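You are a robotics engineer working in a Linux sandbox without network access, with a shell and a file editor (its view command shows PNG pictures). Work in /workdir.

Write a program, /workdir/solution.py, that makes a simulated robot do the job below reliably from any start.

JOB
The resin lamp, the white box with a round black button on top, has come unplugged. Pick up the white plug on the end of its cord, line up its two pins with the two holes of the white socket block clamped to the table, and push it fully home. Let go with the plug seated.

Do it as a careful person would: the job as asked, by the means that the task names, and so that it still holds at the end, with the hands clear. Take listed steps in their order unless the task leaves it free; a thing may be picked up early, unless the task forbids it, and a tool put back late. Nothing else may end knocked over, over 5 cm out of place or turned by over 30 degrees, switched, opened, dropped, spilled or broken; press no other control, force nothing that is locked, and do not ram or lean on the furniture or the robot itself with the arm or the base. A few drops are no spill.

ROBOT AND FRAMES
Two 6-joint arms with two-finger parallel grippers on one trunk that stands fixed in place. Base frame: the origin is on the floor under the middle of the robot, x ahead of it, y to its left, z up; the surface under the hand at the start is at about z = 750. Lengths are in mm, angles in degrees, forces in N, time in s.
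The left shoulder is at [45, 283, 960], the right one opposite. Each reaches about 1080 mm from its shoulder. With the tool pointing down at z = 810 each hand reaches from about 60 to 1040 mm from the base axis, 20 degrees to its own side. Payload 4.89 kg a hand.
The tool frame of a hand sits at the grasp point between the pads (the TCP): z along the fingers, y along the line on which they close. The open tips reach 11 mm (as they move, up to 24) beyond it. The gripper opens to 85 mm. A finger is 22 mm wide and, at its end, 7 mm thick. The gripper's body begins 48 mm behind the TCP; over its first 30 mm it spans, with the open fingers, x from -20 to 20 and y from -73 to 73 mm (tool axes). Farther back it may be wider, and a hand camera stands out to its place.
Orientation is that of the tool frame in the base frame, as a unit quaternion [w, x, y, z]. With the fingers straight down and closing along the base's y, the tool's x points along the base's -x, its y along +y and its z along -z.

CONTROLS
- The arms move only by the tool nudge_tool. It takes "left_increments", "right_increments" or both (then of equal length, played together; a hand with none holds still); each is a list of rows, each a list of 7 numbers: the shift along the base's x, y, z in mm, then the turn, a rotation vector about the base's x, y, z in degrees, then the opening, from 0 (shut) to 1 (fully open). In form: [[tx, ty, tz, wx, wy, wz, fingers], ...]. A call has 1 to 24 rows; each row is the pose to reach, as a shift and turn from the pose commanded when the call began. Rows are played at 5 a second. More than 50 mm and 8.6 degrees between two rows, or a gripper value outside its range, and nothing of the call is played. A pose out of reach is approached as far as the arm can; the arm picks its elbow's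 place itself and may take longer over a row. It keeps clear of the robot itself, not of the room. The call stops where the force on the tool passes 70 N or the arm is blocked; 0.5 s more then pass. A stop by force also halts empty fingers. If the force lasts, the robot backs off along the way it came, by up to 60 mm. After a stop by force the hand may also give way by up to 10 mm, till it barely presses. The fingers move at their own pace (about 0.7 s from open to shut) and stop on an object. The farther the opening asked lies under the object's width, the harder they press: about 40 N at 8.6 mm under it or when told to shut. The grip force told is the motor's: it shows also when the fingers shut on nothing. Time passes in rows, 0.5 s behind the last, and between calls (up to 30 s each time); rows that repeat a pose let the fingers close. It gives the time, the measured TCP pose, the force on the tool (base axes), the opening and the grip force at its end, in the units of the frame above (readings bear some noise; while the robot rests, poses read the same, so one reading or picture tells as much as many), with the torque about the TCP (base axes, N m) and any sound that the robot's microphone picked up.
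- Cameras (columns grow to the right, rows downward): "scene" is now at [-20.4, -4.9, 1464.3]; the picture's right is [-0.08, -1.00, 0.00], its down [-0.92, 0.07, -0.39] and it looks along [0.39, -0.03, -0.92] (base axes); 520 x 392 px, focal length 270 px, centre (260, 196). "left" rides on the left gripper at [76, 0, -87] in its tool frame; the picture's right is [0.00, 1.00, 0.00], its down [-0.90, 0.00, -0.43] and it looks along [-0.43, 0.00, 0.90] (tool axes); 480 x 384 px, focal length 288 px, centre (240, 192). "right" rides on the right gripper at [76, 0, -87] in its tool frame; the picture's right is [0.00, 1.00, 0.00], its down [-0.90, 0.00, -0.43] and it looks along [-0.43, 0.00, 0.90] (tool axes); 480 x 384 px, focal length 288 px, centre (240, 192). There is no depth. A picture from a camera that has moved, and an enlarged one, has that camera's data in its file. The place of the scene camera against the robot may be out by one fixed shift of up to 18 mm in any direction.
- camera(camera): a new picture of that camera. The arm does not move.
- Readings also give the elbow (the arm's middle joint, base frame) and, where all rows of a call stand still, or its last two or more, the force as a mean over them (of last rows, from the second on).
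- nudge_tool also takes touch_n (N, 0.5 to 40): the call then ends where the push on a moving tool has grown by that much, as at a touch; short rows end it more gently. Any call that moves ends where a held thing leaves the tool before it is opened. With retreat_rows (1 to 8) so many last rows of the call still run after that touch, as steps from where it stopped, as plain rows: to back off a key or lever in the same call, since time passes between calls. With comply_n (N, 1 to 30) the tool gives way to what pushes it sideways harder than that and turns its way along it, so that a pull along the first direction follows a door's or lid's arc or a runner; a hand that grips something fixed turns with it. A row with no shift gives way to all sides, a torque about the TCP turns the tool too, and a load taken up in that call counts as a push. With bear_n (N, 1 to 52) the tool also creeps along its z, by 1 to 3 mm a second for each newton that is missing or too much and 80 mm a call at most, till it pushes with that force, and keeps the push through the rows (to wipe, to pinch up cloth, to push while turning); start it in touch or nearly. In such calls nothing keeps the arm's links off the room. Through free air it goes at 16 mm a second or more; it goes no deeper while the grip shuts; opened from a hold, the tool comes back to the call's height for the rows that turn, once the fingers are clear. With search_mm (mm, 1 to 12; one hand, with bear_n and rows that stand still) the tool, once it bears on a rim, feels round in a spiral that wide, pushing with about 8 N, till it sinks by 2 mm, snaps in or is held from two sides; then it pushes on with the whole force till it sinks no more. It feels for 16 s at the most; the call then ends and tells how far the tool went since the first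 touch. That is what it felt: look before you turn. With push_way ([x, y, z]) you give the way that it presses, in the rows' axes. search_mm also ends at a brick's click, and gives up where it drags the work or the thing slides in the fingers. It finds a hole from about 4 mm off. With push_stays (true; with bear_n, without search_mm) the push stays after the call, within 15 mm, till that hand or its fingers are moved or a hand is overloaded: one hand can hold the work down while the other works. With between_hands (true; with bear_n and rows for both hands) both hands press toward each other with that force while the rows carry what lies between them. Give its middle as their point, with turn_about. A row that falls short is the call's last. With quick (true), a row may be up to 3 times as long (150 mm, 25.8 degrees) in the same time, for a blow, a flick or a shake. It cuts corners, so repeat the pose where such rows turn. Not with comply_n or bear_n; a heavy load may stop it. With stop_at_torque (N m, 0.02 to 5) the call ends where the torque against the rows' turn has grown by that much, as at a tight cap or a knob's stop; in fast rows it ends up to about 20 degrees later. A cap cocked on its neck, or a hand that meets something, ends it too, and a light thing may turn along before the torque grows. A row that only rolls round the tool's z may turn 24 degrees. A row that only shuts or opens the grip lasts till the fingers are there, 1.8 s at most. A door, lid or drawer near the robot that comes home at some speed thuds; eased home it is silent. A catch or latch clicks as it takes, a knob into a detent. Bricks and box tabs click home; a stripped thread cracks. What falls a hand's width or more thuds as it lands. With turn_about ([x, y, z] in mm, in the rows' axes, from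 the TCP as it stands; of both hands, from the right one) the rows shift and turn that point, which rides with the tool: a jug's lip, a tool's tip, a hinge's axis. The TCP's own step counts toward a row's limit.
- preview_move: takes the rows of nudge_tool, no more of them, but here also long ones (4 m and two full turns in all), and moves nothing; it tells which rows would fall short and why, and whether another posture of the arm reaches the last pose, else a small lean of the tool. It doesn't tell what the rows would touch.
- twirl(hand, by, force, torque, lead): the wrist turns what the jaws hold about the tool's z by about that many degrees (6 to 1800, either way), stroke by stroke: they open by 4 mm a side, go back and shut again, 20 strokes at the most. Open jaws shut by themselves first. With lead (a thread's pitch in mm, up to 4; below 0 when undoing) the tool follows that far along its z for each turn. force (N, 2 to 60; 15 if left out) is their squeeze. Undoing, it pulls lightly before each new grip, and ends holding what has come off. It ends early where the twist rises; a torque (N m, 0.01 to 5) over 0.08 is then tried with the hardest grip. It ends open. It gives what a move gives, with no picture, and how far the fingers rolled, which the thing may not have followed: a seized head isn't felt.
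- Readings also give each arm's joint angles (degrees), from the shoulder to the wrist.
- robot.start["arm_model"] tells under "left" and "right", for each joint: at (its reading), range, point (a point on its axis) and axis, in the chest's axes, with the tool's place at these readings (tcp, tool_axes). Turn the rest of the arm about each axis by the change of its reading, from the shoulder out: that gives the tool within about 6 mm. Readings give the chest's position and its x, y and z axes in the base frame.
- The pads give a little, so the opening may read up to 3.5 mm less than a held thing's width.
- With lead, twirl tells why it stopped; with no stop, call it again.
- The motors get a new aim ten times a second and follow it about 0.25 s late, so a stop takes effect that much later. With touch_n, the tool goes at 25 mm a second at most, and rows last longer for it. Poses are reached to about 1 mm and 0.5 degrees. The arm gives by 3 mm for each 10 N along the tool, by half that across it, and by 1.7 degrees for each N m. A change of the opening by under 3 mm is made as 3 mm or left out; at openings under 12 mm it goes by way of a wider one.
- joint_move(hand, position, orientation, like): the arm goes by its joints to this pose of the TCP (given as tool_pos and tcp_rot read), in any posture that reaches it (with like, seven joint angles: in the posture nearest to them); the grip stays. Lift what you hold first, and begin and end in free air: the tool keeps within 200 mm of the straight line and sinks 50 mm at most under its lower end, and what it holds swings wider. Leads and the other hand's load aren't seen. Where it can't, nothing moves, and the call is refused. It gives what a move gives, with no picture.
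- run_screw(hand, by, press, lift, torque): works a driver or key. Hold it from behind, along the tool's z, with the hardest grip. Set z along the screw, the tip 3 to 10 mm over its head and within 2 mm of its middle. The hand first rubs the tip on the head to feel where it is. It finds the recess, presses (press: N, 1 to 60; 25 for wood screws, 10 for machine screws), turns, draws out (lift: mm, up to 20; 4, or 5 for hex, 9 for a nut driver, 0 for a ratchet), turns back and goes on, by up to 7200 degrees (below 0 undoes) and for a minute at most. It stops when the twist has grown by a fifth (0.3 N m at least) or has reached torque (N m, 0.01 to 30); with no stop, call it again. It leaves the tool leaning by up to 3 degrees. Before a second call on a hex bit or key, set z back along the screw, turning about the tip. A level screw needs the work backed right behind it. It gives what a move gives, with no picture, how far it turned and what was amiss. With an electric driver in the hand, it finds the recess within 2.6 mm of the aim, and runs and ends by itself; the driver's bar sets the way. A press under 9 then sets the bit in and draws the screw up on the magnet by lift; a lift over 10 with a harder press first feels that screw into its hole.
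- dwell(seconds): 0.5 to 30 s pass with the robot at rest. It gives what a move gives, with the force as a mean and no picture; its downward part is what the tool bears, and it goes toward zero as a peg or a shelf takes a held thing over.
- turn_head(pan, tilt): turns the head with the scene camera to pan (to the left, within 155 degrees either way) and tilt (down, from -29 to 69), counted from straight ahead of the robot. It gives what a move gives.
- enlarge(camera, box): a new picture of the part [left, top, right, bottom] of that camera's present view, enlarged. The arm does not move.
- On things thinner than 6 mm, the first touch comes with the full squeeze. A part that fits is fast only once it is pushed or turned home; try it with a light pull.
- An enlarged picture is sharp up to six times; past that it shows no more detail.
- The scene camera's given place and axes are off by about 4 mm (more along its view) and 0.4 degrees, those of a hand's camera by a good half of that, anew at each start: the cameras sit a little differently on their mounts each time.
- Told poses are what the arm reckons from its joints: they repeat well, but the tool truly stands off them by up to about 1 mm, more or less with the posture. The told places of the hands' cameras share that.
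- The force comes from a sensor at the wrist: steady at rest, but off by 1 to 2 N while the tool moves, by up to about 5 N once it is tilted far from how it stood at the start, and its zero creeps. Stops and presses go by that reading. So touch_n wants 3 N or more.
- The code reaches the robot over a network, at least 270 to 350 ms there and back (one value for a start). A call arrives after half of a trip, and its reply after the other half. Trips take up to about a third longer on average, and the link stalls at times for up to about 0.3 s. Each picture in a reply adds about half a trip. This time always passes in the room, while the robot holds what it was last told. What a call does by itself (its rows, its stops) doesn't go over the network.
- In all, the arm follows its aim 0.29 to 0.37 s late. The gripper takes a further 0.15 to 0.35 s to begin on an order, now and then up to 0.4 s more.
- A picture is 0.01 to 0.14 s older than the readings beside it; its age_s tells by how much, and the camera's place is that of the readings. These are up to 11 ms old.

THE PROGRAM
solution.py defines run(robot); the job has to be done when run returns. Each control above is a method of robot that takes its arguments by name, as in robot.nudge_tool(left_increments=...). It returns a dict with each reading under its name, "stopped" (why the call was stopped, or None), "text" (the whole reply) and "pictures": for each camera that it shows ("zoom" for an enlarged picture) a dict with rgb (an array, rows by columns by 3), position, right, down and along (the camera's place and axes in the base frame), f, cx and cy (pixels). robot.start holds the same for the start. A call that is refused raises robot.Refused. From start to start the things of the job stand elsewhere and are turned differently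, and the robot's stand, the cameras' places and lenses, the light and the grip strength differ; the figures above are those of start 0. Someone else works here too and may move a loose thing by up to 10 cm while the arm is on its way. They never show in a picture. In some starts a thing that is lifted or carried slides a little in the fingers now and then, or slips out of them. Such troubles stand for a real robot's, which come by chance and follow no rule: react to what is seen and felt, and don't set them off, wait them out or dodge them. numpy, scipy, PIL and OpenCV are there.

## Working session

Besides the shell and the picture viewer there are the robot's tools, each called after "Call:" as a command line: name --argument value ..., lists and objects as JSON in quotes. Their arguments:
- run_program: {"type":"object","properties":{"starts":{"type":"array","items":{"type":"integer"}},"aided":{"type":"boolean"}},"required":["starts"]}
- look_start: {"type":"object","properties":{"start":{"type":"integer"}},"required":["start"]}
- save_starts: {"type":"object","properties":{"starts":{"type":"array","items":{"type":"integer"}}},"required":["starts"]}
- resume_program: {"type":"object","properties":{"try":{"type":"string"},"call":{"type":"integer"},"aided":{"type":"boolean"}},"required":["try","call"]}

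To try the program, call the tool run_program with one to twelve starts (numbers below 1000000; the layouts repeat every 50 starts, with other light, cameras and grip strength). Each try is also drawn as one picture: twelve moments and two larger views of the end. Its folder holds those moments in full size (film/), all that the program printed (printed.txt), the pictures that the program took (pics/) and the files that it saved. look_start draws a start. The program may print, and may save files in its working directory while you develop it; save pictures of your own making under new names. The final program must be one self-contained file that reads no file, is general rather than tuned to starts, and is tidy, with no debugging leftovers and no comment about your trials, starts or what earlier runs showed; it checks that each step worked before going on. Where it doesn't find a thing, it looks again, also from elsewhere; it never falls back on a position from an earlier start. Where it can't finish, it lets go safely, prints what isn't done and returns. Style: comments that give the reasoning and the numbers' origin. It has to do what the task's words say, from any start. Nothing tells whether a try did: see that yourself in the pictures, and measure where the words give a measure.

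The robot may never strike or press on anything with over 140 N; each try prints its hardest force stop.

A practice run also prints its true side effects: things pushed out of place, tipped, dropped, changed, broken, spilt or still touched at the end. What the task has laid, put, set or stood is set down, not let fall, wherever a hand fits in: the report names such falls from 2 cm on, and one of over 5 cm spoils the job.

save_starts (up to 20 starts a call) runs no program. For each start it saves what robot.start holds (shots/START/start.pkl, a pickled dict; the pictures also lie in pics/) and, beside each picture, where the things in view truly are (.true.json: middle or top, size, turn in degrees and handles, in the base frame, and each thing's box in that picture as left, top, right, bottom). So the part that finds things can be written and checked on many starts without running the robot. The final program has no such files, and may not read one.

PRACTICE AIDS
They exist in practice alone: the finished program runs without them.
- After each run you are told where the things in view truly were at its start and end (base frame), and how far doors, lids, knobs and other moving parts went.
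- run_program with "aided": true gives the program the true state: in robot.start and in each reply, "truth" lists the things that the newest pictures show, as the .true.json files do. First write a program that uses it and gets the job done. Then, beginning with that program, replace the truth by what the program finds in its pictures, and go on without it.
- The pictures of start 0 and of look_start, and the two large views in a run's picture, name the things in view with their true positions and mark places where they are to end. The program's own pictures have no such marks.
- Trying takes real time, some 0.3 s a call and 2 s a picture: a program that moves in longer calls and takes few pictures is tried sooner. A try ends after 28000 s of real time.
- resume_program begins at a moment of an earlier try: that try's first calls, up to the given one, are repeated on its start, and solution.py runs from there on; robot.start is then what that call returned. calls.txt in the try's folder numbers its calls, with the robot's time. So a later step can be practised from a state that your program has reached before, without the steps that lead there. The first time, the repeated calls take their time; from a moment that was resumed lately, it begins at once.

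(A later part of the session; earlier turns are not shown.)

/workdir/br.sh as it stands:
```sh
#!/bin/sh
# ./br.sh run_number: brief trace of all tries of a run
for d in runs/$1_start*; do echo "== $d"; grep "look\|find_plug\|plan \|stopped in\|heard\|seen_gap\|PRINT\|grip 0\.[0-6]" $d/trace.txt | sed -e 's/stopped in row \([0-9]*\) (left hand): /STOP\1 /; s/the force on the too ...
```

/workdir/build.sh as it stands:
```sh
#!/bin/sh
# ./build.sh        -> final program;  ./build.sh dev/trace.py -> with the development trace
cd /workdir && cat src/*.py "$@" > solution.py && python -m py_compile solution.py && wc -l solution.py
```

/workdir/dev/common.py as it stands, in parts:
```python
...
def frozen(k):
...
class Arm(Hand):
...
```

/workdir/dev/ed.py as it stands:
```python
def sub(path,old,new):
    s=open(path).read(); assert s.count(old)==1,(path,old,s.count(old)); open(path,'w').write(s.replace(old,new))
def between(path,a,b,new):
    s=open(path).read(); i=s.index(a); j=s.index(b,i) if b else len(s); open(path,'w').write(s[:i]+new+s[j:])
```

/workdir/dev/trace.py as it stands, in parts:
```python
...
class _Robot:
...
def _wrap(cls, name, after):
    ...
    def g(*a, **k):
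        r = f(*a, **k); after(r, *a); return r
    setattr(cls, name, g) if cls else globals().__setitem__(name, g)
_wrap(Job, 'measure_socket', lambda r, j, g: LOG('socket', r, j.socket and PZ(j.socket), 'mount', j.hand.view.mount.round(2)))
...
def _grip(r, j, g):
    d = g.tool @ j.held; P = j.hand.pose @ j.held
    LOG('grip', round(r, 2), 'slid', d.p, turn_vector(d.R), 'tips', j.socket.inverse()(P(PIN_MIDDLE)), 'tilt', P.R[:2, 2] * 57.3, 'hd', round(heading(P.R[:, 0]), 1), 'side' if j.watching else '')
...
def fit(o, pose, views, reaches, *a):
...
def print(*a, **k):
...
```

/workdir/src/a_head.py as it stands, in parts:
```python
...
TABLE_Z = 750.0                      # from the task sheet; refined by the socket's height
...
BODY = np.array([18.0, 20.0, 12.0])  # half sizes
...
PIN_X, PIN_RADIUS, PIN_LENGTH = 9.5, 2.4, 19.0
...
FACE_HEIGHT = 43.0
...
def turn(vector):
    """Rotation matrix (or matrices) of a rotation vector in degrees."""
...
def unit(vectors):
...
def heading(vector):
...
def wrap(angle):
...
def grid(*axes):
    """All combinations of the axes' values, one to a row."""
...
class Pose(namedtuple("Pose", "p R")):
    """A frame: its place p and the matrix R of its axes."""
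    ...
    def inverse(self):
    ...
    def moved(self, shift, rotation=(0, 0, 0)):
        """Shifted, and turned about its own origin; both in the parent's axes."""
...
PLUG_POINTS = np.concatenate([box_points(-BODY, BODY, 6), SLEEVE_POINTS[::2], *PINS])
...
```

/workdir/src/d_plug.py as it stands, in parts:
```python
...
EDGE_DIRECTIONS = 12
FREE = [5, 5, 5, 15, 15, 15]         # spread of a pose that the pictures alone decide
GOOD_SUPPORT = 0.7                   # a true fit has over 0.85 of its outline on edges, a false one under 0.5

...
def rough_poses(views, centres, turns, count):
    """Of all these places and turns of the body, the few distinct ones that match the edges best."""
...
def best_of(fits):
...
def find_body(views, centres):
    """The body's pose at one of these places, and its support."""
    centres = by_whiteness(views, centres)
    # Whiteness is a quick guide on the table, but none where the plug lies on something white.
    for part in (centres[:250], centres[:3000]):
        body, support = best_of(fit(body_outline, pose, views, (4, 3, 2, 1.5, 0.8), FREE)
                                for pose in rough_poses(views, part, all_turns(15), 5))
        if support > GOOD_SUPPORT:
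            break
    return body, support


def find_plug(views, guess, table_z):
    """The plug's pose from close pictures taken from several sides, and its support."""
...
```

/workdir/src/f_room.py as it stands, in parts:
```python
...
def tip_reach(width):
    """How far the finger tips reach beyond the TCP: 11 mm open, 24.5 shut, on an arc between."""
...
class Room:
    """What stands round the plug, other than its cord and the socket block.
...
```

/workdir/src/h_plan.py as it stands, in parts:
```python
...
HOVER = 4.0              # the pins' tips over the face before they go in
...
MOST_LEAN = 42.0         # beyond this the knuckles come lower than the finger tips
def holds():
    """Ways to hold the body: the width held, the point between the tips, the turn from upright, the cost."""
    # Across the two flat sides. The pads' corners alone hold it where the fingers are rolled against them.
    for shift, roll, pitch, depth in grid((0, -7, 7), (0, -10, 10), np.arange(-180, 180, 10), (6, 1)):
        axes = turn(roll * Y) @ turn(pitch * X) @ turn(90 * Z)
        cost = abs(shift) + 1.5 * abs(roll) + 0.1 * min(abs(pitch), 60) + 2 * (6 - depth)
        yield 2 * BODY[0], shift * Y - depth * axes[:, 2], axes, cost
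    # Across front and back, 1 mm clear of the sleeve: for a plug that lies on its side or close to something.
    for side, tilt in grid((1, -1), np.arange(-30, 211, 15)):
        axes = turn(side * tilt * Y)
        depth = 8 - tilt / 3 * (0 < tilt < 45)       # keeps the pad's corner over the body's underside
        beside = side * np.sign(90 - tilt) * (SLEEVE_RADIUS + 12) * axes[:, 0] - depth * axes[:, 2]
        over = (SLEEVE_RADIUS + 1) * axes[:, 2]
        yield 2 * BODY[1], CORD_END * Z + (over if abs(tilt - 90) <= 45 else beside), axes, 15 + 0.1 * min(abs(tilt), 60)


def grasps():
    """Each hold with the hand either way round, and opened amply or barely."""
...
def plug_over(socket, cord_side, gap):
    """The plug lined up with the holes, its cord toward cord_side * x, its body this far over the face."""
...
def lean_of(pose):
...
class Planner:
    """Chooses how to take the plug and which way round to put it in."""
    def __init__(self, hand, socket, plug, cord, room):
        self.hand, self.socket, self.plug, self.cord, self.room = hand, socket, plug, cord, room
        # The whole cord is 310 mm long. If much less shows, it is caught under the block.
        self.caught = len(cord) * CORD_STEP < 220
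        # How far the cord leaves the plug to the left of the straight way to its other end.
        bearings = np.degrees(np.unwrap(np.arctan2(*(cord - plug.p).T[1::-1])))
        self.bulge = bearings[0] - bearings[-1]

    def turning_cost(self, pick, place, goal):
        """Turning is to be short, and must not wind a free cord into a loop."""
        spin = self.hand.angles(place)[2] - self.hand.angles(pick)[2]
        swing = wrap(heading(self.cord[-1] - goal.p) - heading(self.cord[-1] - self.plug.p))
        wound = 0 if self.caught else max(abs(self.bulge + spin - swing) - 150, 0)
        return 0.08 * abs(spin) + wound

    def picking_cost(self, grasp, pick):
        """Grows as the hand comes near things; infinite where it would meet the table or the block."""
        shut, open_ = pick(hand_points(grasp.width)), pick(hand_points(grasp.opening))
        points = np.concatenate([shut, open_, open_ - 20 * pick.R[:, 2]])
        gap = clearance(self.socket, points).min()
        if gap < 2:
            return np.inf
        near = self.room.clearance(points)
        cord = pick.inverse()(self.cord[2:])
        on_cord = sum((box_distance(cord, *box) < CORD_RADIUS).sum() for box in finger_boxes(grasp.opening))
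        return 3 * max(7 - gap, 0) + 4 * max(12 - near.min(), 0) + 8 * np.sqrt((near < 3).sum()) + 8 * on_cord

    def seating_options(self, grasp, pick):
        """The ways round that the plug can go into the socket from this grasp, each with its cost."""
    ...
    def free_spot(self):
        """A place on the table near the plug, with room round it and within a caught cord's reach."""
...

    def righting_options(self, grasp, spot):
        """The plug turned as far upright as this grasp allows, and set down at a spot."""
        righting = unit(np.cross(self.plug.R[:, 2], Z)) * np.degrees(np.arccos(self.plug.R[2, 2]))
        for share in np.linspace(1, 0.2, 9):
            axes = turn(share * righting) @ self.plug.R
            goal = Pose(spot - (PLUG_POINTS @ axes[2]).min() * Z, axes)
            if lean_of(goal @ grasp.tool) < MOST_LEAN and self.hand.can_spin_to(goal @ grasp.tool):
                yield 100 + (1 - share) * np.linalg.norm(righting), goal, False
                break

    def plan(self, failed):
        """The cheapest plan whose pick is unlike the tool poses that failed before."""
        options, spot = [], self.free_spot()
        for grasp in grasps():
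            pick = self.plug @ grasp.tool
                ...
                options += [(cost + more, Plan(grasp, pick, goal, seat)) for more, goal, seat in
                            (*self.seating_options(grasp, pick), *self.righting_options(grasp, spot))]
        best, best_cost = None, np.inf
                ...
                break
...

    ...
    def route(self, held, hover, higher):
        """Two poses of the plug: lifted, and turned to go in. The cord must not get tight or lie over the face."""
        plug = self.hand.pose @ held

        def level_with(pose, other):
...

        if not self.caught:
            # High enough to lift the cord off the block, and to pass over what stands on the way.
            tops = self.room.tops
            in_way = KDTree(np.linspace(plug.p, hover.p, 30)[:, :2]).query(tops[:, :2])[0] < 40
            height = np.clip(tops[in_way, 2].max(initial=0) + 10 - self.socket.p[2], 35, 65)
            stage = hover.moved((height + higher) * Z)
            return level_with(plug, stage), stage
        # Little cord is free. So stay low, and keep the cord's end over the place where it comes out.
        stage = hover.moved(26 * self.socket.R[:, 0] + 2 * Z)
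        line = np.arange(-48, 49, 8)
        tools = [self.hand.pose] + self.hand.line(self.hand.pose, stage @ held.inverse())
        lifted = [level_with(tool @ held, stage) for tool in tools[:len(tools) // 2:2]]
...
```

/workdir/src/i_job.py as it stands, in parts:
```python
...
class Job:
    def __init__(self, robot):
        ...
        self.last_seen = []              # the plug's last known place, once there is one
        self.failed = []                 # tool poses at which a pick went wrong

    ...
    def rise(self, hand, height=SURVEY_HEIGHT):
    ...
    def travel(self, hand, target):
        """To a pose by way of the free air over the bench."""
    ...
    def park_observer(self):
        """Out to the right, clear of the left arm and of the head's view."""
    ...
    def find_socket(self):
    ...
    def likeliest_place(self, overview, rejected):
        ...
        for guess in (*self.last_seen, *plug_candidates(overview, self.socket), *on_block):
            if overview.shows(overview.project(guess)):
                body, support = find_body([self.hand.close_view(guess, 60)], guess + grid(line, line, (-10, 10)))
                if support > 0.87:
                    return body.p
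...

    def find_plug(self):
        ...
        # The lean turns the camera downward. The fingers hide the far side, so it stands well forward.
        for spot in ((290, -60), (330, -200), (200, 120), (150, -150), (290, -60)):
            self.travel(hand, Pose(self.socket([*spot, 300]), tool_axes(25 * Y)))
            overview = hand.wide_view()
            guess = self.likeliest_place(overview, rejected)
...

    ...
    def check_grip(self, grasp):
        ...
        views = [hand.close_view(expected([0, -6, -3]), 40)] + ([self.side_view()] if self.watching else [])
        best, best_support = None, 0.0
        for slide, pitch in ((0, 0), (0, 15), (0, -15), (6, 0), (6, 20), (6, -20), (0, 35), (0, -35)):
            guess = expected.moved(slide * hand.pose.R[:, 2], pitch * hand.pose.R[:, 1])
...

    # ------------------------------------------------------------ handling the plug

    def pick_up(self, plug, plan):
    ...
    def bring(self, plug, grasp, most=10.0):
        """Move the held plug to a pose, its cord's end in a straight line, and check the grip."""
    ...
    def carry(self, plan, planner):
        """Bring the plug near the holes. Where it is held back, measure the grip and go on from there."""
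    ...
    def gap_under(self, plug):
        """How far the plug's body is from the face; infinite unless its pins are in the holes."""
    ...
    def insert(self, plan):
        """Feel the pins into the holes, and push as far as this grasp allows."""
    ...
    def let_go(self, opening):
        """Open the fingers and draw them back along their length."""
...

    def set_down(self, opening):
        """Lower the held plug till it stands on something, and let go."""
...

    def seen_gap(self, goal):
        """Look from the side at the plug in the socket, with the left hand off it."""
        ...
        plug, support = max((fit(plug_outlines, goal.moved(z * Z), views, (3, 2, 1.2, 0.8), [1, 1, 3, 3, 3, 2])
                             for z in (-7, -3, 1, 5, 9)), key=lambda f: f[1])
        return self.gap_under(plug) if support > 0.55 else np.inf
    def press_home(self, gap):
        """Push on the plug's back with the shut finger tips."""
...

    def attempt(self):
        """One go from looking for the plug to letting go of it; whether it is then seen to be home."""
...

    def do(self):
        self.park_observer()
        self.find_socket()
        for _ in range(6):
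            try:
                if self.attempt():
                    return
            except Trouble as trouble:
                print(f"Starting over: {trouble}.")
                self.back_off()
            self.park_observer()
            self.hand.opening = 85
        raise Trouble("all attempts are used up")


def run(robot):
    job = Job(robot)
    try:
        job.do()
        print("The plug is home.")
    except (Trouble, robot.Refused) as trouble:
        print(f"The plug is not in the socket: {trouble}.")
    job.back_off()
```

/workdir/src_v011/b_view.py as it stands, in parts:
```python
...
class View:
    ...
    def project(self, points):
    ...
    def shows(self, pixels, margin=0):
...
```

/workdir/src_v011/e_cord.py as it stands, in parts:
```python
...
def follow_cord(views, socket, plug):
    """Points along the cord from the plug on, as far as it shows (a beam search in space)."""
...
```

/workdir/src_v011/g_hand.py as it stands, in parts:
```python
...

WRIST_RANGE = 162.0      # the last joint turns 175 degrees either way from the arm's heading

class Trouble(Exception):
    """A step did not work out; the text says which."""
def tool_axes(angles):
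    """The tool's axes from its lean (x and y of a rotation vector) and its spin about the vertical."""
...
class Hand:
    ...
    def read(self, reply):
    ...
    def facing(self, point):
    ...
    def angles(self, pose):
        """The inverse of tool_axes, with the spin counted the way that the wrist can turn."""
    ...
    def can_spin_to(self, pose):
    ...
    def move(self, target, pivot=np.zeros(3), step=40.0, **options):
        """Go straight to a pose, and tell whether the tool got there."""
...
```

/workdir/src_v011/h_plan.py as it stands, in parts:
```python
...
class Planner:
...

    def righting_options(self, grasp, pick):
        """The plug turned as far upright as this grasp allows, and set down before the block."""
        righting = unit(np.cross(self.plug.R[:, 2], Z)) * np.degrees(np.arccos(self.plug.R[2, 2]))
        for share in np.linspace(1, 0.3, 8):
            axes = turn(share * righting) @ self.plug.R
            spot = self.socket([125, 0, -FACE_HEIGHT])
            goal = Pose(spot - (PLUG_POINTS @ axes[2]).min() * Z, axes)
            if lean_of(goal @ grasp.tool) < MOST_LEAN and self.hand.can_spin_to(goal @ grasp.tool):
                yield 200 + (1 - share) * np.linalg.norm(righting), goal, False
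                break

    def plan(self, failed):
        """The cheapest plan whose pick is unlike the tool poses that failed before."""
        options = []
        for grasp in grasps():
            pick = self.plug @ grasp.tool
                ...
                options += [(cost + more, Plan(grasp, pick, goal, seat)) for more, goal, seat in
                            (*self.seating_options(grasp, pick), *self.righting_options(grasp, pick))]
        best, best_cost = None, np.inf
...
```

View /workdir/pics/b.png

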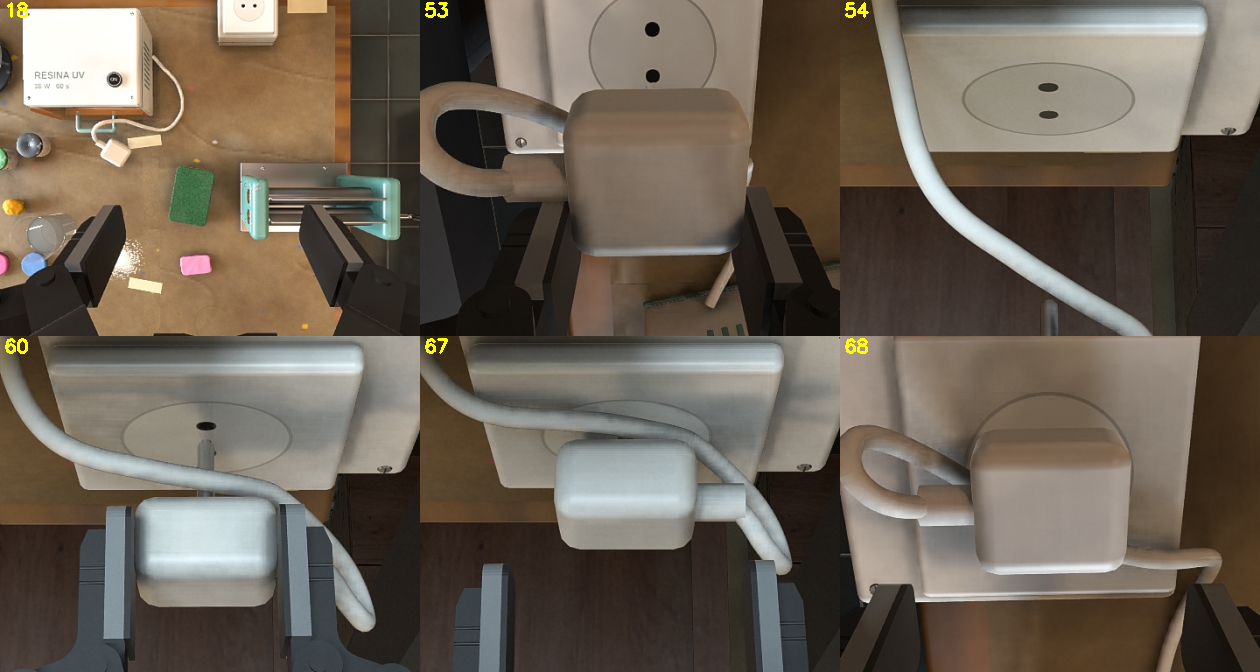

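View /workdir/pics/a.png

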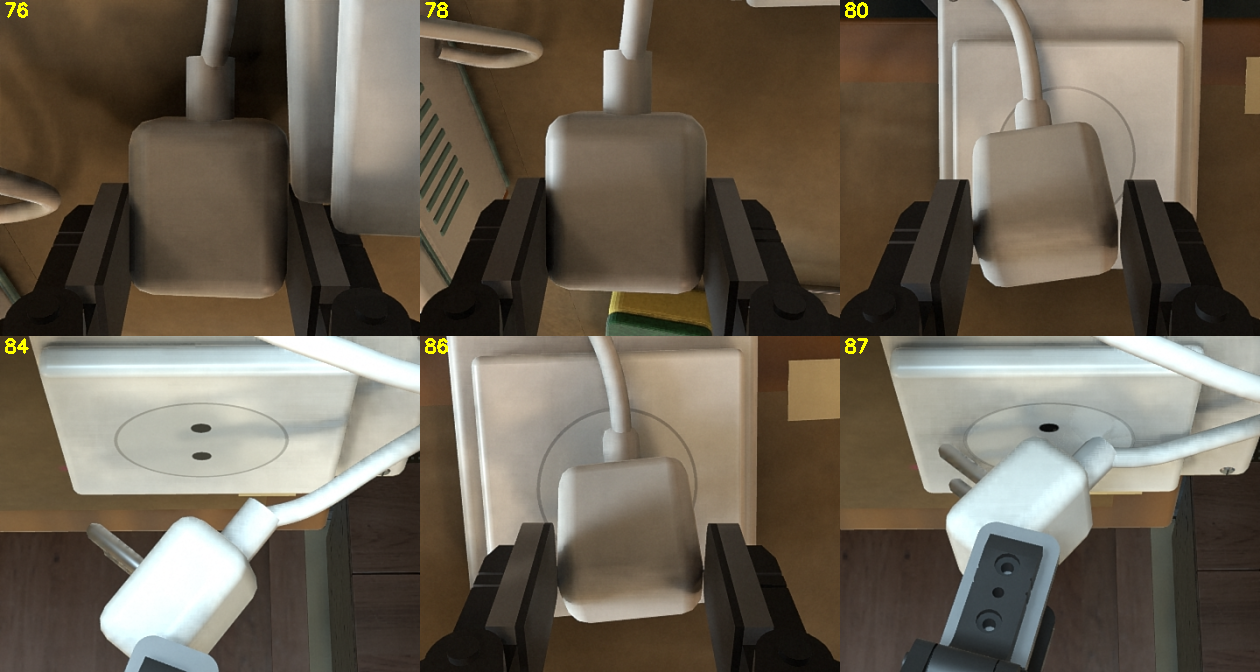

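```bash
cd /workdir
python dev/freeze.py runs/013_start{24,3,18,19,2} && python - <<'E'
exec(open('dev/ed.py').read())
sub('src/d_plug.py','GOOD_SUPPORT = 0.7                   # a true fit has over 0.85 of','GOOD_SUPPORT = 0.6                   # a true fit has 0.7 to 1 of')
sub('src/d_plug.py','''        if support > GOOD_SUPPORT:
            break''','''        if support > SURE_SUPPORT:
            break''')
sub('src/d_plug.py','FREE = [5','SURE_SUPPORT = 0.85                  # no need to look for a better fit than this\nFREE = [5')
between('src/h_plan.py',"    # Across the two flat sides.","    # Across front","""    # Across the two flat sides.
    for shift, pitch, depth in grid((0, -7, 7), np.arange(-180, 180, 10), (6, 1)):
        axes = turn(pitch * X) @ turn(90 * Z)
        cost = abs(shift) + 0.2 * min(abs(pitch), 60) + 3 * (6 - depth)
        yield 2 * BODY[0], shift * Y - depth * axes[:, 2], axes, cost
""")
sub('src/h_plan.py','axes, 15 + 0.1','axes, 8 + 0.3')
between('src/h_plan.py','    def turning_cost','    def picking_cost','''    def turning_cost(self, pick, place, goal):
        """A free cord is to leave the plug within a right angle of the way to the lamp.

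        With more it has to double back: it then tugs at the lamp and may get under
        the plug. Beyond a half turn it is wound into a loop.
        """
        spin = self.hand.angles(place)[2] - self.hand.angles(pick)[2]
        swing = wrap(heading(self.cord[-1] - goal.p) - heading(self.cord[-1] - self.plug.p))
        wound = abs(self.bulge + spin - swing)
        return 0.1 * abs(spin) if self.caught else 0.02 * abs(spin) + 70 * (wound > 90) + 150 * (wound > 180)

''')
between('src/h_plan.py','''        if not self.caught:
            # High enough''','        # Little cord is free','''        if not self.caught:
            # Turn the plug in the air beside the block, where the cord can swing round, then come in with
            # the cord trailing. Stay high enough to lift it off the block and to pass over what is on the way.
            behind = -hover.R[:, 1]
            aside = 90 * behind if behind @ self.socket.R[:, 0] > 0 else 30 * unit((self.cord[-1] - hover.p) * (X + Y))
            tops = self.room.tops
            in_way = KDTree(np.linspace(plug.p, hover.p + aside, 30)[:, :2]).query(tops[:, :2])[0] < 40
            height = np.clip(tops[in_way, 2].max(initial=0) + 10 - self.socket.p[2], 35, 65)
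            stage = hover.moved(aside + (height + higher) * Z)
            return level_with(plug, stage), stage, hover.moved(6 * Z)
''')
sub('src/h_plan.py','"""Two poses of the plug: lifted, and turned to go in. The cord must not get tight or lie over the face."""','"""The plug\'s poses on its way to the holes. The cord must not get tight or lie over the face."""')
sub('src/h_plan.py','        options, spot = [], self.free_spot()\n','        options = []\n')
sub('src/h_plan.py','self.righting_options(grasp, spot)','self.righting_options(grasp)')
sub('src/h_plan.py','def righting_options(self, grasp, spot):','def righting_options(self, grasp):')
sub('src/h_plan.py','and set down at a spot.','and set down at the free spot.')
sub('src/h_plan.py','goal = Pose(spot - ','goal = Pose(self.spot - ')
sub('src/h_plan.py','        self.bulge = bearings[0] - bearings[-1]\n','        self.bulge = bearings[0] - bearings[-1]\n        self.spot = self.free_spot()\n')
sub('src/g_hand.py','WRIST_RANGE = 162.0 ','WRIST_RANGE = 166.0 ')

sub('src/i_job.py','if overview.shows(overview.project(guess)):','if (np.abs(overview.project(guess) - overview.centre) < overview.size / 2 - 15).all():')
sub('src/i_job.py','support > 0.87','support > SURE_SUPPORT')
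sub('src/i_job.py','''        for spot in ((290, -60), (330, -200), (200, 120), (150, -150), (290, -60)):
            self.travel(hand, Pose(self.socket([*spot, 300]), tool_axes(25 * Y)))
''','''        lookouts = self.socket([(280, -60, 0), (120, -60, 0), (330, -200, 0), (200, 120, 0), (280, -60, 0)])
        for spot in (*(place + 120 * X for place in self.last_seen), *lookouts):
            self.travel(hand, Pose(np.append(spot[:2], TABLE_Z + 340), tool_axes(25 * Y)))
''')
between('src/i_job.py','        best, best_support = None, 0.0\n        for slide','    # ------------------------------------------------------------ handling','''
        def fitted(guess):
            return fit(outlines_with_pins, guess, views, (4, 3, 2, 1.2, 0.8), [3, 3, 3, 6, 6, 6])

        plug, support = fitted(expected)
        if support < SURE_SUPPORT:
            # Flat pads let it shift only along their faces, and turn only about the line between them.
            line = np.arange(-14, 15, 2)
            centres = expected.p + grid(line, (0,), line) @ hand.pose.R.T
            turns = turn(grid(np.arange(-84, 85, 6)) * hand.pose.R[:, 1]) @ expected.R
            plug, support = best_of([(plug, support), *map(fitted, rough_poses(views, centres, turns, 4))])
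        if support < 0.5:
            raise Trouble("the plug does not sit in the fingers as it should")
        self.held, self.last_seen = hand.pose.inverse() @ plug, [plug.p]
        return support

''')
between('src/i_job.py','    def set_down','    def seen_gap','''    def set_down(self):
        """Take the held plug to the free spot, lower it till it stands on something, and let go."""
        hand = self.hand
        points = hand.pose(self.held(PLUG_POINTS))
        across = (self.spot - points.mean(0)) * (X + Y)
        if np.linalg.norm(across) > 15:
            lifted = hand.pose.moved(max(self.socket.p[2] + 8 - points[:, 2].min(), 0) * Z)
            if hand.move(lifted, step=15, touch_n=20):
                hand.move(lifted.moved(across), step=15, touch_n=10)
        drop = hand.pose(self.held(PLUG_POINTS))[:, 2].min() - (self.socket.p[2] - FACE_HEIGHT)
        hand.move(hand.pose.moved(-(drop + 2) * Z), step=5, touch_n=5)
        self.let_go(hand.width + 16)

''')
between('src/i_job.py','    def attempt','    def do(','''    def settle(self, plug):
        """With the fingers off the plug, look whether it is home, and press on it if it isn't."""
        for presses in range(3):
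            gap = self.seen_gap(plug_over(self.socket, -np.sign(plug.R[:, 1] @ self.socket.R[:, 0]), 0))
            if gap == np.inf:
                raise Trouble("the plug did not stay in the socket")
            if gap < 1.2:
                return
            if presses < 2:
                self.press_home(gap)
        self.stuck = True
        raise Trouble("the plug did not go fully home")

    def attempt(self):
        """One go from looking for the plug to letting go of it; whether it is then home."""
        plug, views = self.find_plug()
        in_socket = self.gap_under(plug) < np.inf
        if self.stuck or not in_socket:
            cord = follow_cord(views + self.socket_views, self.socket, plug)
            planner = Planner(self.hand, self.socket, plug, cord, Room(views, self.socket, plug, cord))
            plan, self.spot = planner.plan(self.failed), planner.spot
            self.pick_up(plug, plan)
            self.stuck = False
            if in_socket:
                self.bring(plug.moved((PIN_LENGTH + HOVER) * Z), plan.grasp, 30)
            if not plan.seat:
                self.bring(plug.moved(25 * Z), plan.grasp)
                self.bring(plan.goal.moved(25 * Z), plan.grasp)
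                self.set_down()
                return False
            self.carry(plan, planner)
            self.insert(plan)
            self.let_go(plan.grasp.opening)
            plug = plan.goal
        self.settle(plug)
        return True

    def back_off(self):
        """Leave the plug standing somewhere, and take both hands away."""
        hand = self.hand
        if self.held is not None:
            self.set_down()
        elif hand.pose.p[2] < TABLE_Z + 130:
            self.let_go(max(hand.opening, hand.width + 12))
        self.rise(hand)
        self.park_observer()

''')
between('src/i_job.py','    def do(',None,'''    def do(self):
        self.park_observer()
        self.find_socket()
        for _ in range(6):
            try:
                if self.attempt():
                    return
            except Trouble as trouble:
                print(f"Starting over: {trouble}.")
            self.back_off()
            self.hand.opening = 85
        raise Trouble("all attempts are used up")


def run(robot):
    job = Job(robot)
    try:
        job.do()
        print("The plug is home.")
    except (Trouble, robot.Refused) as trouble:
        print(f"The plug is not in the socket: {trouble}.")
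    job.back_off()
''')
sub('src/i_job.py','for z in (-7, -3, 1, 5, 9))','for z in (0, 4, 8, 12, 16))')
sub('src/i_job.py','''        self.failed = [] ''','''        self.spot = None                 # where the plug can be set down
        self.stuck = False               # whether it is in the holes but won't go home
        self.failed = [] ''')
sub('dev/trace.py',"    d = g.tool @ j.held;","    r = r or 0; d = g.tool @ j.held;")
sub('dev/trace.py',"        r = f(*a, **k); after(r, *a); return r","        r = f(*a, **k); after(r, *a); return r\n    g.__name__ = name")
E
python dev/t_plan.py 2 3 4 5 10 13 18 19 24 26; ./build.sh dev/trace.py
```

```text
2 [ 147. -104.  -13.] hd -135 [ 0. -2.] F w 40.0 62.0 cost 8 0 tips [-17.   0.  -6.] pick [   2.    0. -135.] place [-0. -0. 90.] cord 0 True t 0.9 0.1
3 [ -2. -78. -12.] hd -17 [-1. -5.] F w 36.0 58.0 cost 0 0 tips [ 0.  0. -6.] pick [   5.   -1. -107.] place [ 0.  0. -0.] cord 0 True t 0.9 0.2
4 [ 56. -73. -15.] hd 172 [-41.  -5.] C w 40.0 54.0 cost 16 0 tips [-16.   0.  -5.] pick [  6. -31.  -3.] place [ 15.  -0. -90.] cord 0 True t 0.9 0.1
5 [ 47. -82. -17.] hd -91 [-32.   1.] F w 40.0 48.0 cost 24 19 tips [19.  0. -1.] pick [-17. -33. -96.] place [15. -0. 90.] cord 0 True t 0.9 0.3
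10 [228. -17. -12.] hd -165 [ 0. -1.] F w 40.0 62.0 cost 12 0 tips [16.  0. -5.] pick [   5.  -14. -165.] place [-15.   0.  90.] cord 0 True t 0.9 0.2
13 [ 70.   5. -12.] hd 17 [-1.  3.] C w 40.0 62.0 cost 8 0 tips [17.  0. -6.] pick [  -3.   -1. -163.] place [ -0.   0. -90.] cord 0 True t 1.2 0.1
18 [ 83.  64. -13.] hd -100 [-0. -2.] F w 40.0 62.0 cost 8 3 tips [-17.   0.  -6.] pick [   2.   -0. -100.] place [ 0. -0. 90.] cord 0 True t 0.9 0.1
19 [198. -73. -20.] hd 119 [32. 18.] F w 36.0 58.0 cost 8 0 tips [ 0. -4. -5.] pick [ 0.  0. 29.] place [ 20. -35.  29.] cord 29 False t 1.0 0.2
24 [ 236. -223.  -14.] hd -34 [12. 17.] F w 40.0 62.0 cost 8 0 tips [17.  0. -6.] pick [-18.  12. -34.] place [-0.  0. 90.] cord 0 True t 0.9 0.2
26 [ 17.  82. -12.] hd 48 [-2. -3.] C w 40.0 62.0 cost 8 0 tips [17.  0. -6.] pick [   3.   -2. -132.] place [  0.  -0. -90.] cord 0 True t 0.9 0.2
1300 solution.py
```

```bash
cd /workdir && cat > dev/t_opts.py <<'E'
exec(open('dev/common.py').read())
S,plug,cord,views,sv=frozen(sys.argv[1]); P=Planner(Arm(),S,plug,cord,Room(views,S,plug,cord)); o=[]
for g in grasps():
    pick=plug@g.tool
    if lean_of(pick)<MOST_LEAN and P.hand.can_spin_to(pick):
        for more,goal,seat in P.seating_options(g,pick):
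            pc=P.picking_cost(g,pick); o.append((round(g.cost+.3*lean_of(pick)+more+pc),g.width,g.opening,round(g.cost),round(more),round(min(pc,999)),g.tool(tip_reach(g.width)*Z).round().tolist(),P.hand.angles(pick).round().tolist(),P.hand.angles(goal@g.tool).round().tolist()) if pc<np.inf else (9999,))
print('bulge',P.bulge)
for r in sorted(o)[:6]: print(*r)
E
python dev/t_opts.py 19; python dev/t_opts.py 5;  python dev/t_opts.py 10
```

```text
bulge -185.3339895857925
121 36.0 58.0 6 88 24 [0.0, -3.0, -5.0] [-5.0, 9.0, -151.0] [-0.0, 30.0, 0.0]
125 36.0 50.0 10 88 24 [0.0, -3.0, -5.0] [-5.0, 9.0, -151.0] [-0.0, 30.0, 0.0]
127 36.0 58.0 13 88 23 [0.0, 4.0, -5.0] [-5.0, 9.0, -151.0] [-0.0, 30.0, 0.0]
131 36.0 50.0 17 88 23 [0.0, 4.0, -5.0] [-5.0, 9.0, -151.0] [-0.0, 30.0, 0.0]
133 36.0 44.0 18 88 24 [0.0, -3.0, -5.0] [-5.0, 9.0, -151.0] [-0.0, 30.0, 0.0]
136 36.0 58.0 21 88 24 [0.0, -0.0, -1.0] [-5.0, 9.0, -151.0] [-0.0, 30.0, 0.0]
bulge -108.69150045661118
66 40.0 48.0 24 11 19 [19.0, 0.0, -1.0] [-17.0, -33.0, -96.0] [15.0, -0.0, 90.0]
75 40.0 62.0 12 11 40 [19.0, 0.0, -1.0] [-17.0, -33.0, -96.0] [15.0, -0.0, 90.0]
76 40.0 54.0 16 11 38 [19.0, 0.0, -1.0] [-17.0, -33.0, -96.0] [15.0, -0.0, 90.0]
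116 40.0 62.0 12 11 81 [-19.0, 0.0, -1.0] [15.0, -34.0, -87.0] [-15.0, 0.0, 90.0]
120 40.0 54.0 16 11 81 [-19.0, 0.0, -1.0] [15.0, -34.0, -87.0] [-15.0, 0.0, 90.0]
128 40.0 48.0 24 11 81 [-19.0, 0.0, -1.0] [15.0, -34.0, -87.0] [-15.0, 0.0, 90.0]
bulge -117.34169214750214
30 40.0 62.0 12 13 0 [16.0, 0.0, -5.0] [5.0, -14.0, -165.0] [-15.0, 0.0, 90.0]
34 40.0 54.0 16 13 0 [16.0, 0.0, -5.0] [5.0, -14.0, -165.0] [-15.0, 0.0, 90.0]
42 40.0 48.0 24 13 0 [16.0, 0.0, -5.0] [5.0, -14.0, -165.0] [-15.0, 0.0, 90.0]
45 40.0 62.0 12 13 15 [-19.0, 0.0, -1.0] [5.0, -14.0, -165.0] [-15.0, 0.0, 90.0]
46 40.0 62.0 17 20 0 [-19.0, 0.0, 4.0] [9.0, -29.0, -165.0] [-30.0, 0.0, 90.0]
46 40.0 62.0 17 20 0 [16.0, 0.0, -5.0] [9.0, -29.0, -165.0] [-30.0, 0.0, 90.0]
```

```bash
cd /workdir && python - <<'E'
exec(open('dev/ed.py').read())
between('src/h_plan.py','    def righting_options','    def plan(','''    def righting_options(self, grasp, pick):
        """The plug set down at the free spot, as upright as this grasp allows and with a free cord unwound."""
        righting = unit(np.cross(self.plug.R[:, 2], Z)) * np.degrees(np.arccos(self.plug.R[2, 2]))
        spin = 0 if self.caught else np.clip(-self.bulge, -120, 120)
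        if abs(self.hand.angles(pick)[2] + spin - self.hand.facing(self.spot)) > WRIST_RANGE - 20:
            return
        for share in np.linspace(1, 0.2, 9):
            axes = turn(spin * Z) @ turn(share * righting) @ self.plug.R
            goal = Pose(self.spot - (PLUG_POINTS @ axes[2]).min() * Z, axes)
            if lean_of(goal @ grasp.tool) < MOST_LEAN:
                yield 150 + (1 - share) * np.linalg.norm(righting), goal, False
                return

''')
sub('src/h_plan.py','self.righting_options(grasp)','self.righting_options(grasp, pick)')
E
python dev/t_plan.py 19; ./build.sh dev/trace.py; rm -rf runs/012_* runs/013_*/pics
```

```text
19 [198. -73. -20.] hd 119 [32. 18.] F w 36.0 58.0 cost 6 24 tips [ 0. -3. -5.] pick [  -5.    9. -151.] place [-0. 30.  0.] cord -180 True t 1.0 0.3
1303 solution.py
```

Call:
run_program --starts '[24,5,18,10]'

```text
start 24: the program ran to its end; ended at 146 s after 70 calls; force stops 0; side effects: none; picture: runs/014_start24/film.png
truly, at the start (base frame, mm): resin lamp plug middle [489.0, -165.0, 770.0], turned -34.0 degrees; socket middle [255.0, 60.0, 782.0], turned 90.0 degrees; clay roller crank middle [584.0, 193.0, 874.0], turned to 0.0 degrees (shut 0.0, open 360.0); back roller middle [556.0, 145.0, 855.0], turned to 0.0 degrees (shut 0.0, open 360.0); rinsing cup middle [625.0, -272.0, 788.0], turned 90.0 degrees; yellow clay ball middle [584.0, -350.0, 763.0]; resin pot lid middle [478.0, -309.0, 779.0], turned 90.0 degrees; green paint pot lid middle [501.0, -369.0, 779.0], turned 90.0 degrees; green paint pot middle [501.0, -369.0, 765.0], turned 90.0 degrees; clay disc middle [690.0, -320.0, 754.0], turned 90.0 degrees; blue paint pot lid middle [472.0, -438.0, 779.0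], turned 90.0 degrees; clay disc middle [690.0, -390.0, 754.0], turned 90.0 degrees; blue paint pot middle [472.0, -438.0, 765.0], turned 90.0 degrees; resin lamp button middle [390.0, -140.0, 843.0], slid to -0.0 (shut 0.0, open 2.0); red paint pot lid middle [512.0, -492.0, 779.0], turned 90.0 degrees; red paint pot middle [512.0, -492.0, 765.0], turned 90.0 degrees
truly, at the end (base frame, mm): resin lamp plug middle [255.0, 60.0, 796.0], turned 90.0 degrees; socket middle [255.0, 60.0, 782.0], turned 90.0 degrees; resin lamp cord middle [311.0, 0.0, 783.0]; resin lamp button middle [390.0, -140.0, 843.0], slid to -0.0 (shut 0.0, open 2.0); blue paint pot lid middle [472.0, -438.0, 779.0], turned 90.0 degrees; red paint pot lid middle [512.0, -492.0, 779.0], turned 90.0 degrees; resin lamp middle [355.0, -190.0, 795.0], turned 90.0 degrees; paint brush middle [326.0, -584.0, 837.0], turned 90.0 degrees; green paint pot lid middle [501.0, -369.0, 779.0], turned 90.0 degrees; yellow paint pot lid middle [485.0, -550.0, 779.0], turned 90.0 degrees; banding wheel plate middle [335.0, -415.0, 800.0], turned to -0.0 degrees (shut 0.0, open 360.0); blue paint pot middle [472.0, -438.0, 765.0], turned 90.0 degrees; paint brush middle [291.0, -556.0, 837.0], turned 90.0 degrees; red paint pot middle [512.0, -492.0, 765.0], turned 90.0 degrees; green paint pot middle [501.0, -369.0, 765.0], turned 90.0 degrees; resin pot lid middle [478.0, -309.0, 779.0], turned 90.0 degrees
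truly, parts that move: clay roller crank turns from 0 (shut) to 360 (open) degrees: 0 at the start, 0 to 0 on the way, 0 at the end; back roller turns from 0 (shut) to 360 (open) degrees: 0 at the start, 0 to 0 on the way, 0 at the end; resin lamp button slides from 0 (shut) to 2 (open) mm: -0 at the start, -0 to -0 on the way, -0 at the end; banding wheel plate turns from 0 (shut) to 360 (open) degrees: -0 at the start, -0 to -0 on the way, -0 at the end; resin lamp drawer slides from 0 (shut) to 100 (open) mm: 0 at the start, 0 to 0 on the way, 0 at the end
The plug is home.

start 5: the program ran to its end; ended at 173 s after 96 calls; force stops 0; side effects: none; picture: runs/014_start5/film.png
truly, at the start (base frame, mm): resin lamp plug middle [358.0, 28.0, 768.0], turned -91.0 degrees; socket middle [305.0, 110.0, 782.0], turned 90.0 degrees; resin lamp button middle [440.0, -90.0, 843.0], slid to -0.0 (shut 0.0, open 2.0); clay roller crank middle [634.0, 243.0, 874.0], turned to 0.0 degrees (shut 0.0, open 360.0); resin lamp middle [405.0, -140.0, 795.0], turned 90.0 degrees; resin lamp drawer middle [442.0, -140.0, 774.0], slid to 0.0 (shut 0.0, open 100.0); sponge middle [615.0, 15.0, 766.0]; resin pot lid middle [528.0, -259.0, 779.0], turned 90.0 degrees; rinsing cup middle [675.0, -222.0, 788.0], turned 90.0 degrees; back roller middle [606.0, 195.0, 855.0], turned to 0.0 degrees (shut 0.0, open 360.0); resin pot middle [528.0, -259.0, 765.0], turned 90.0 degrees; green paint pot lid middle [551.0, -319.0, 779.0], turned 90.0 degrees; yellow clay ball middle [634.0, -300.0, 763.0]; green paint pot middle [551.0, -319.0, 765.0], turned 90.0 degrees; pink polymer clay slab middle [740.0, 20.0, 754.0], turned 96.0 degrees; resin lamp cord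 middle [313.0, -3.0, 779.0]
truly, at the end (base frame, mm): resin lamp plug middle [305.0, 110.0, 796.0], turned 90.0 degrees; socket middle [305.0, 110.0, 782.0], turned 90.0 degrees; resin lamp cord middle [370.0, 27.0, 822.0]; resin lamp button middle [440.0, -90.0, 843.0], slid to -0.0 (shut 0.0, open 2.0); paint brush middle [376.0, -535.0, 837.0], turned 90.0 degrees; paint brush middle [341.0, -506.0, 837.0], turned 90.0 degrees; paint brush middle [334.0, -550.0, 838.0], turned 91.0 degrees; resin lamp middle [405.0, -140.0, 795.0], turned 90.0 degrees; banding wheel plate middle [385.0, -365.0, 800.0], turned to -0.0 degrees (shut 0.0, open 360.0); yellow paint pot lid middle [535.0, -500.0, 779.0], turned 90.0 degrees; blue paint pot lid middle [522.0, -388.0, 779.0], turned 90.0 degrees; red paint pot lid middle [562.0, -442.0, 779.0], turned 90.0 degrees; cone modelling tool middle [547.0, -627.0, 826.0], turned 129.0 degrees; ball modelling tool middle [537.0, -634.0, 825.0], turned 116.0 degrees; yellow paint pot middle [535.0, -500.0, 765.0], turned 90.0 degrees; brush cup middle [350.0, -530.0, 795.0], turned 90.0 degrees
truly, parts that move: resin lamp button slides from 0 (shut) to 2 (open) mm: -0 at the start, -0 to -0 on the way, -0 at the end; clay roller crank turns from 0 (shut) to 360 (open) degrees: 0 at the start, 0 to 0 on the way, 0 at the end; resin lamp drawer slides from 0 (shut) to 100 (open) mm: 0 at the start, 0 to 0 on the way, 0 at the end; back roller turns from 0 (shut) to 360 (open) degrees: 0 at the start, 0 to 0 on the way, 0 at the end; banding wheel plate turns from 0 (shut) to 360 (open) degrees: -0 at the start, -0 to -0 on the way, -0 at the end
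The plug is home.

start 18: the program ran to its end; ended at 160 s after 81 calls; force stops 0; side effects: none; picture: runs/014_start18/film.png
truly, at the start (base frame, mm): resin lamp plug middle [338.0, 174.0, 771.0], turned -100.0 degrees; socket middle [255.0, 110.0, 782.0], turned 90.0 degrees; resin lamp button middle [390.0, -90.0, 843.0], slid to -0.0 (shut 0.0, open 2.0); back roller middle [556.0, 195.0, 855.0], turned to 0.0 degrees (shut 0.0, open 360.0); sponge middle [565.0, 15.0, 766.0]; clay roller crank middle [584.0, 243.0, 874.0], turned to 0.0 degrees (shut 0.0, open 360.0); pink polymer clay slab middle [690.0, 20.0, 754.0], turned 96.0 degrees; rinsing cup middle [625.0, -222.0, 788.0], turned 90.0 degrees; resin lamp middle [355.0, -140.0, 795.0], turned 90.0 degrees; resin lamp drawer middle [392.0, -140.0, 774.0], slid to 0.0 (shut 0.0, open 100.0); resin pot lid middle [478.0, -259.0, 779.0], turned 90.0 degrees; resin pot middle [478.0, -259.0, 765.0], turned 90.0 degrees; resin lamp cord middle [291.0, 76.0, 784.0]; yellow clay ball middle [584.0, -300.0, 763.0]; green paint pot lid middle [501.0, -319.0, 779.0], turned 90.0 degrees; clay disc middle [690.0, -270.0, 754.0], turned 90.0 degrees
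truly, at the end (base frame, mm): resin lamp plug middle [255.0, 110.0, 795.0], turned 90.0 degrees; socket middle [255.0, 110.0, 782.0], turned 90.0 degrees; resin lamp cord middle [346.0, 55.0, 798.0]; resin lamp button middle [390.0, -90.0, 843.0], slid to -0.0 (shut 0.0, open 2.0); red paint pot lid middle [512.0, -442.0, 779.0], turned 90.0 degrees; yellow paint pot lid middle [485.0, -500.0, 779.0], turned 90.0 degrees; resin lamp middle [355.0, -140.0, 795.0], turned 90.0 degrees; blue paint pot lid middle [472.0, -388.0, 779.0], turned 90.0 degrees; cone modelling tool middle [497.0, -627.0, 826.0], turned 129.0 degrees; ball modelling tool middle [488.0, -634.0, 825.0], turned 116.0 degrees; red paint pot middle [512.0, -442.0, 765.0], turned 90.0 degrees; yellow paint pot middle [485.0, -500.0, 765.0], turned 90.0 degrees; blue paint pot middle [472.0, -388.0, 765.0], turned 90.0 degrees; banding wheel plate middle [335.0, -365.0, 800.0], turned to -0.0 degrees (shut 0.0, open 360.0); green paint pot lid middle [501.0, -319.0, 779.0], turned 90.0 degrees; resin lamp drawer middle [392.0, -140.0, 774.0], slid to 0.0 (shut 0.0, open 100.0)
truly, parts that move: resin lamp button slides from 0 (shut) to 2 (open) mm: -0 at the start, -0 to -0 on the way, -0 at the end; back roller turns from 0 (shut) to 360 (open) degrees: 0 at the start, 0 to 0 on the way, 0 at the end; clay roller crank turns from 0 (shut) to 360 (open) degrees: 0 at the start, 0 to 0 on the way, 0 at the end; resin lamp drawer slides from 0 (shut) to 100 (open) mm: 0 at the start, 0 to 0 on the way, 0 at the end; banding wheel plate turns from 0 (shut) to 360 (open) degrees: -0 at the start, -0 to -0 on the way, -0 at the end
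The plug is home.

start 10: the program ran to its end; ended at 131 s after 70 calls; force stops 0; side effects: none; picture: runs/014_start10/film.png
truly, at the start (base frame, mm): resin lamp plug middle [533.0, 42.0, 771.0], turned -165.0 degrees; socket middle [305.0, 60.0, 782.0], turned 90.0 degrees; clay roller crank middle [634.0, 193.0, 874.0], turned to 0.0 degrees (shut 0.0, open 360.0); resin lamp button middle [440.0, -140.0, 843.0], slid to -0.0 (shut 0.0, open 2.0); back roller middle [606.0, 145.0, 855.0], turned to 0.0 degrees (shut 0.0, open 360.0); resin lamp middle [405.0, -190.0, 795.0], turned 90.0 degrees; sponge middle [615.0, -35.0, 766.0]; resin lamp drawer middle [442.0, -190.0, 774.0], slid to 0.0 (shut 0.0, open 100.0); resin lamp cord middle [449.0, 21.0, 762.0]; rinsing cup middle [675.0, -272.0, 788.0], turned 90.0 degrees; resin pot lid middle [528.0, -309.0, 779.0], turned 90.0 degrees; resin pot middle [528.0, -309.0, 765.0], turned 90.0 degrees; pink polymer clay slab middle [740.0, -30.0, 754.0], turned 96.0 degrees; green paint pot lid middle [551.0, -369.0, 779.0], turned 90.0 degrees; yellow clay ball middle [634.0, -350.0, 763.0]; green paint pot middle [551.0, -369.0, 765.0], turned 90.0 degrees
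truly, at the end (base frame, mm): resin lamp plug middle [305.0, 60.0, 796.0], turned 90.0 degrees; socket middle [305.0, 60.0, 782.0], turned 90.0 degrees; resin lamp cord middle [396.0, 12.0, 768.0]; paint brush middle [376.0, -585.0, 837.0], turned 90.0 degrees; paint brush middle [341.0, -556.0, 837.0], turned 90.0 degrees; banding wheel plate middle [385.0, -415.0, 800.0], turned to -0.0 degrees (shut 0.0, open 360.0); blue paint pot lid middle [522.0, -438.0, 779.0], turned 90.0 degrees; red paint pot lid middle [562.0, -492.0, 779.0], turned 90.0 degrees; paint brush middle [334.0, -600.0, 838.0], turned 91.0 degrees; green paint pot lid middle [551.0, -369.0, 779.0], turned 90.0 degrees; yellow paint pot lid middle [535.0, -550.0, 779.0], turned 90.0 degrees; blue paint pot middle [522.0, -438.0, 765.0], turned 90.0 degrees; back roller middle [606.0, 145.0, 855.0], turned to 0.0 degrees (shut 0.0, open 360.0); resin lamp middle [411.0, -184.0, 795.0], turned 85.0 degrees; red paint pot middle [562.0, -492.0, 765.0], turned 90.0 degrees; banding wheel middle [385.0, -415.0, 770.0], turned 90.0 degrees
truly, parts that move: clay roller crank turns from 0 (shut) to 360 (open) degrees: 0 at the start, 0 to 0 on the way, 0 at the end; resin lamp button slides from 0 (shut) to 2 (open) mm: -0 at the start, -0 to -0 on the way, -0 at the end; back roller turns from 0 (shut) to 360 (open) degrees: 0 at the start, 0 to 0 on the way, 0 at the end; resin lamp drawer slides from 0 (shut) to 100 (open) mm: 0 at the start, 0 to 0 on the way, 0 at the end; banding wheel plate turns from 0 (shut) to 360 (open) degrees: -0 at the start, -0 to -0 on the way, -0 at the end
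The plug is home.
```

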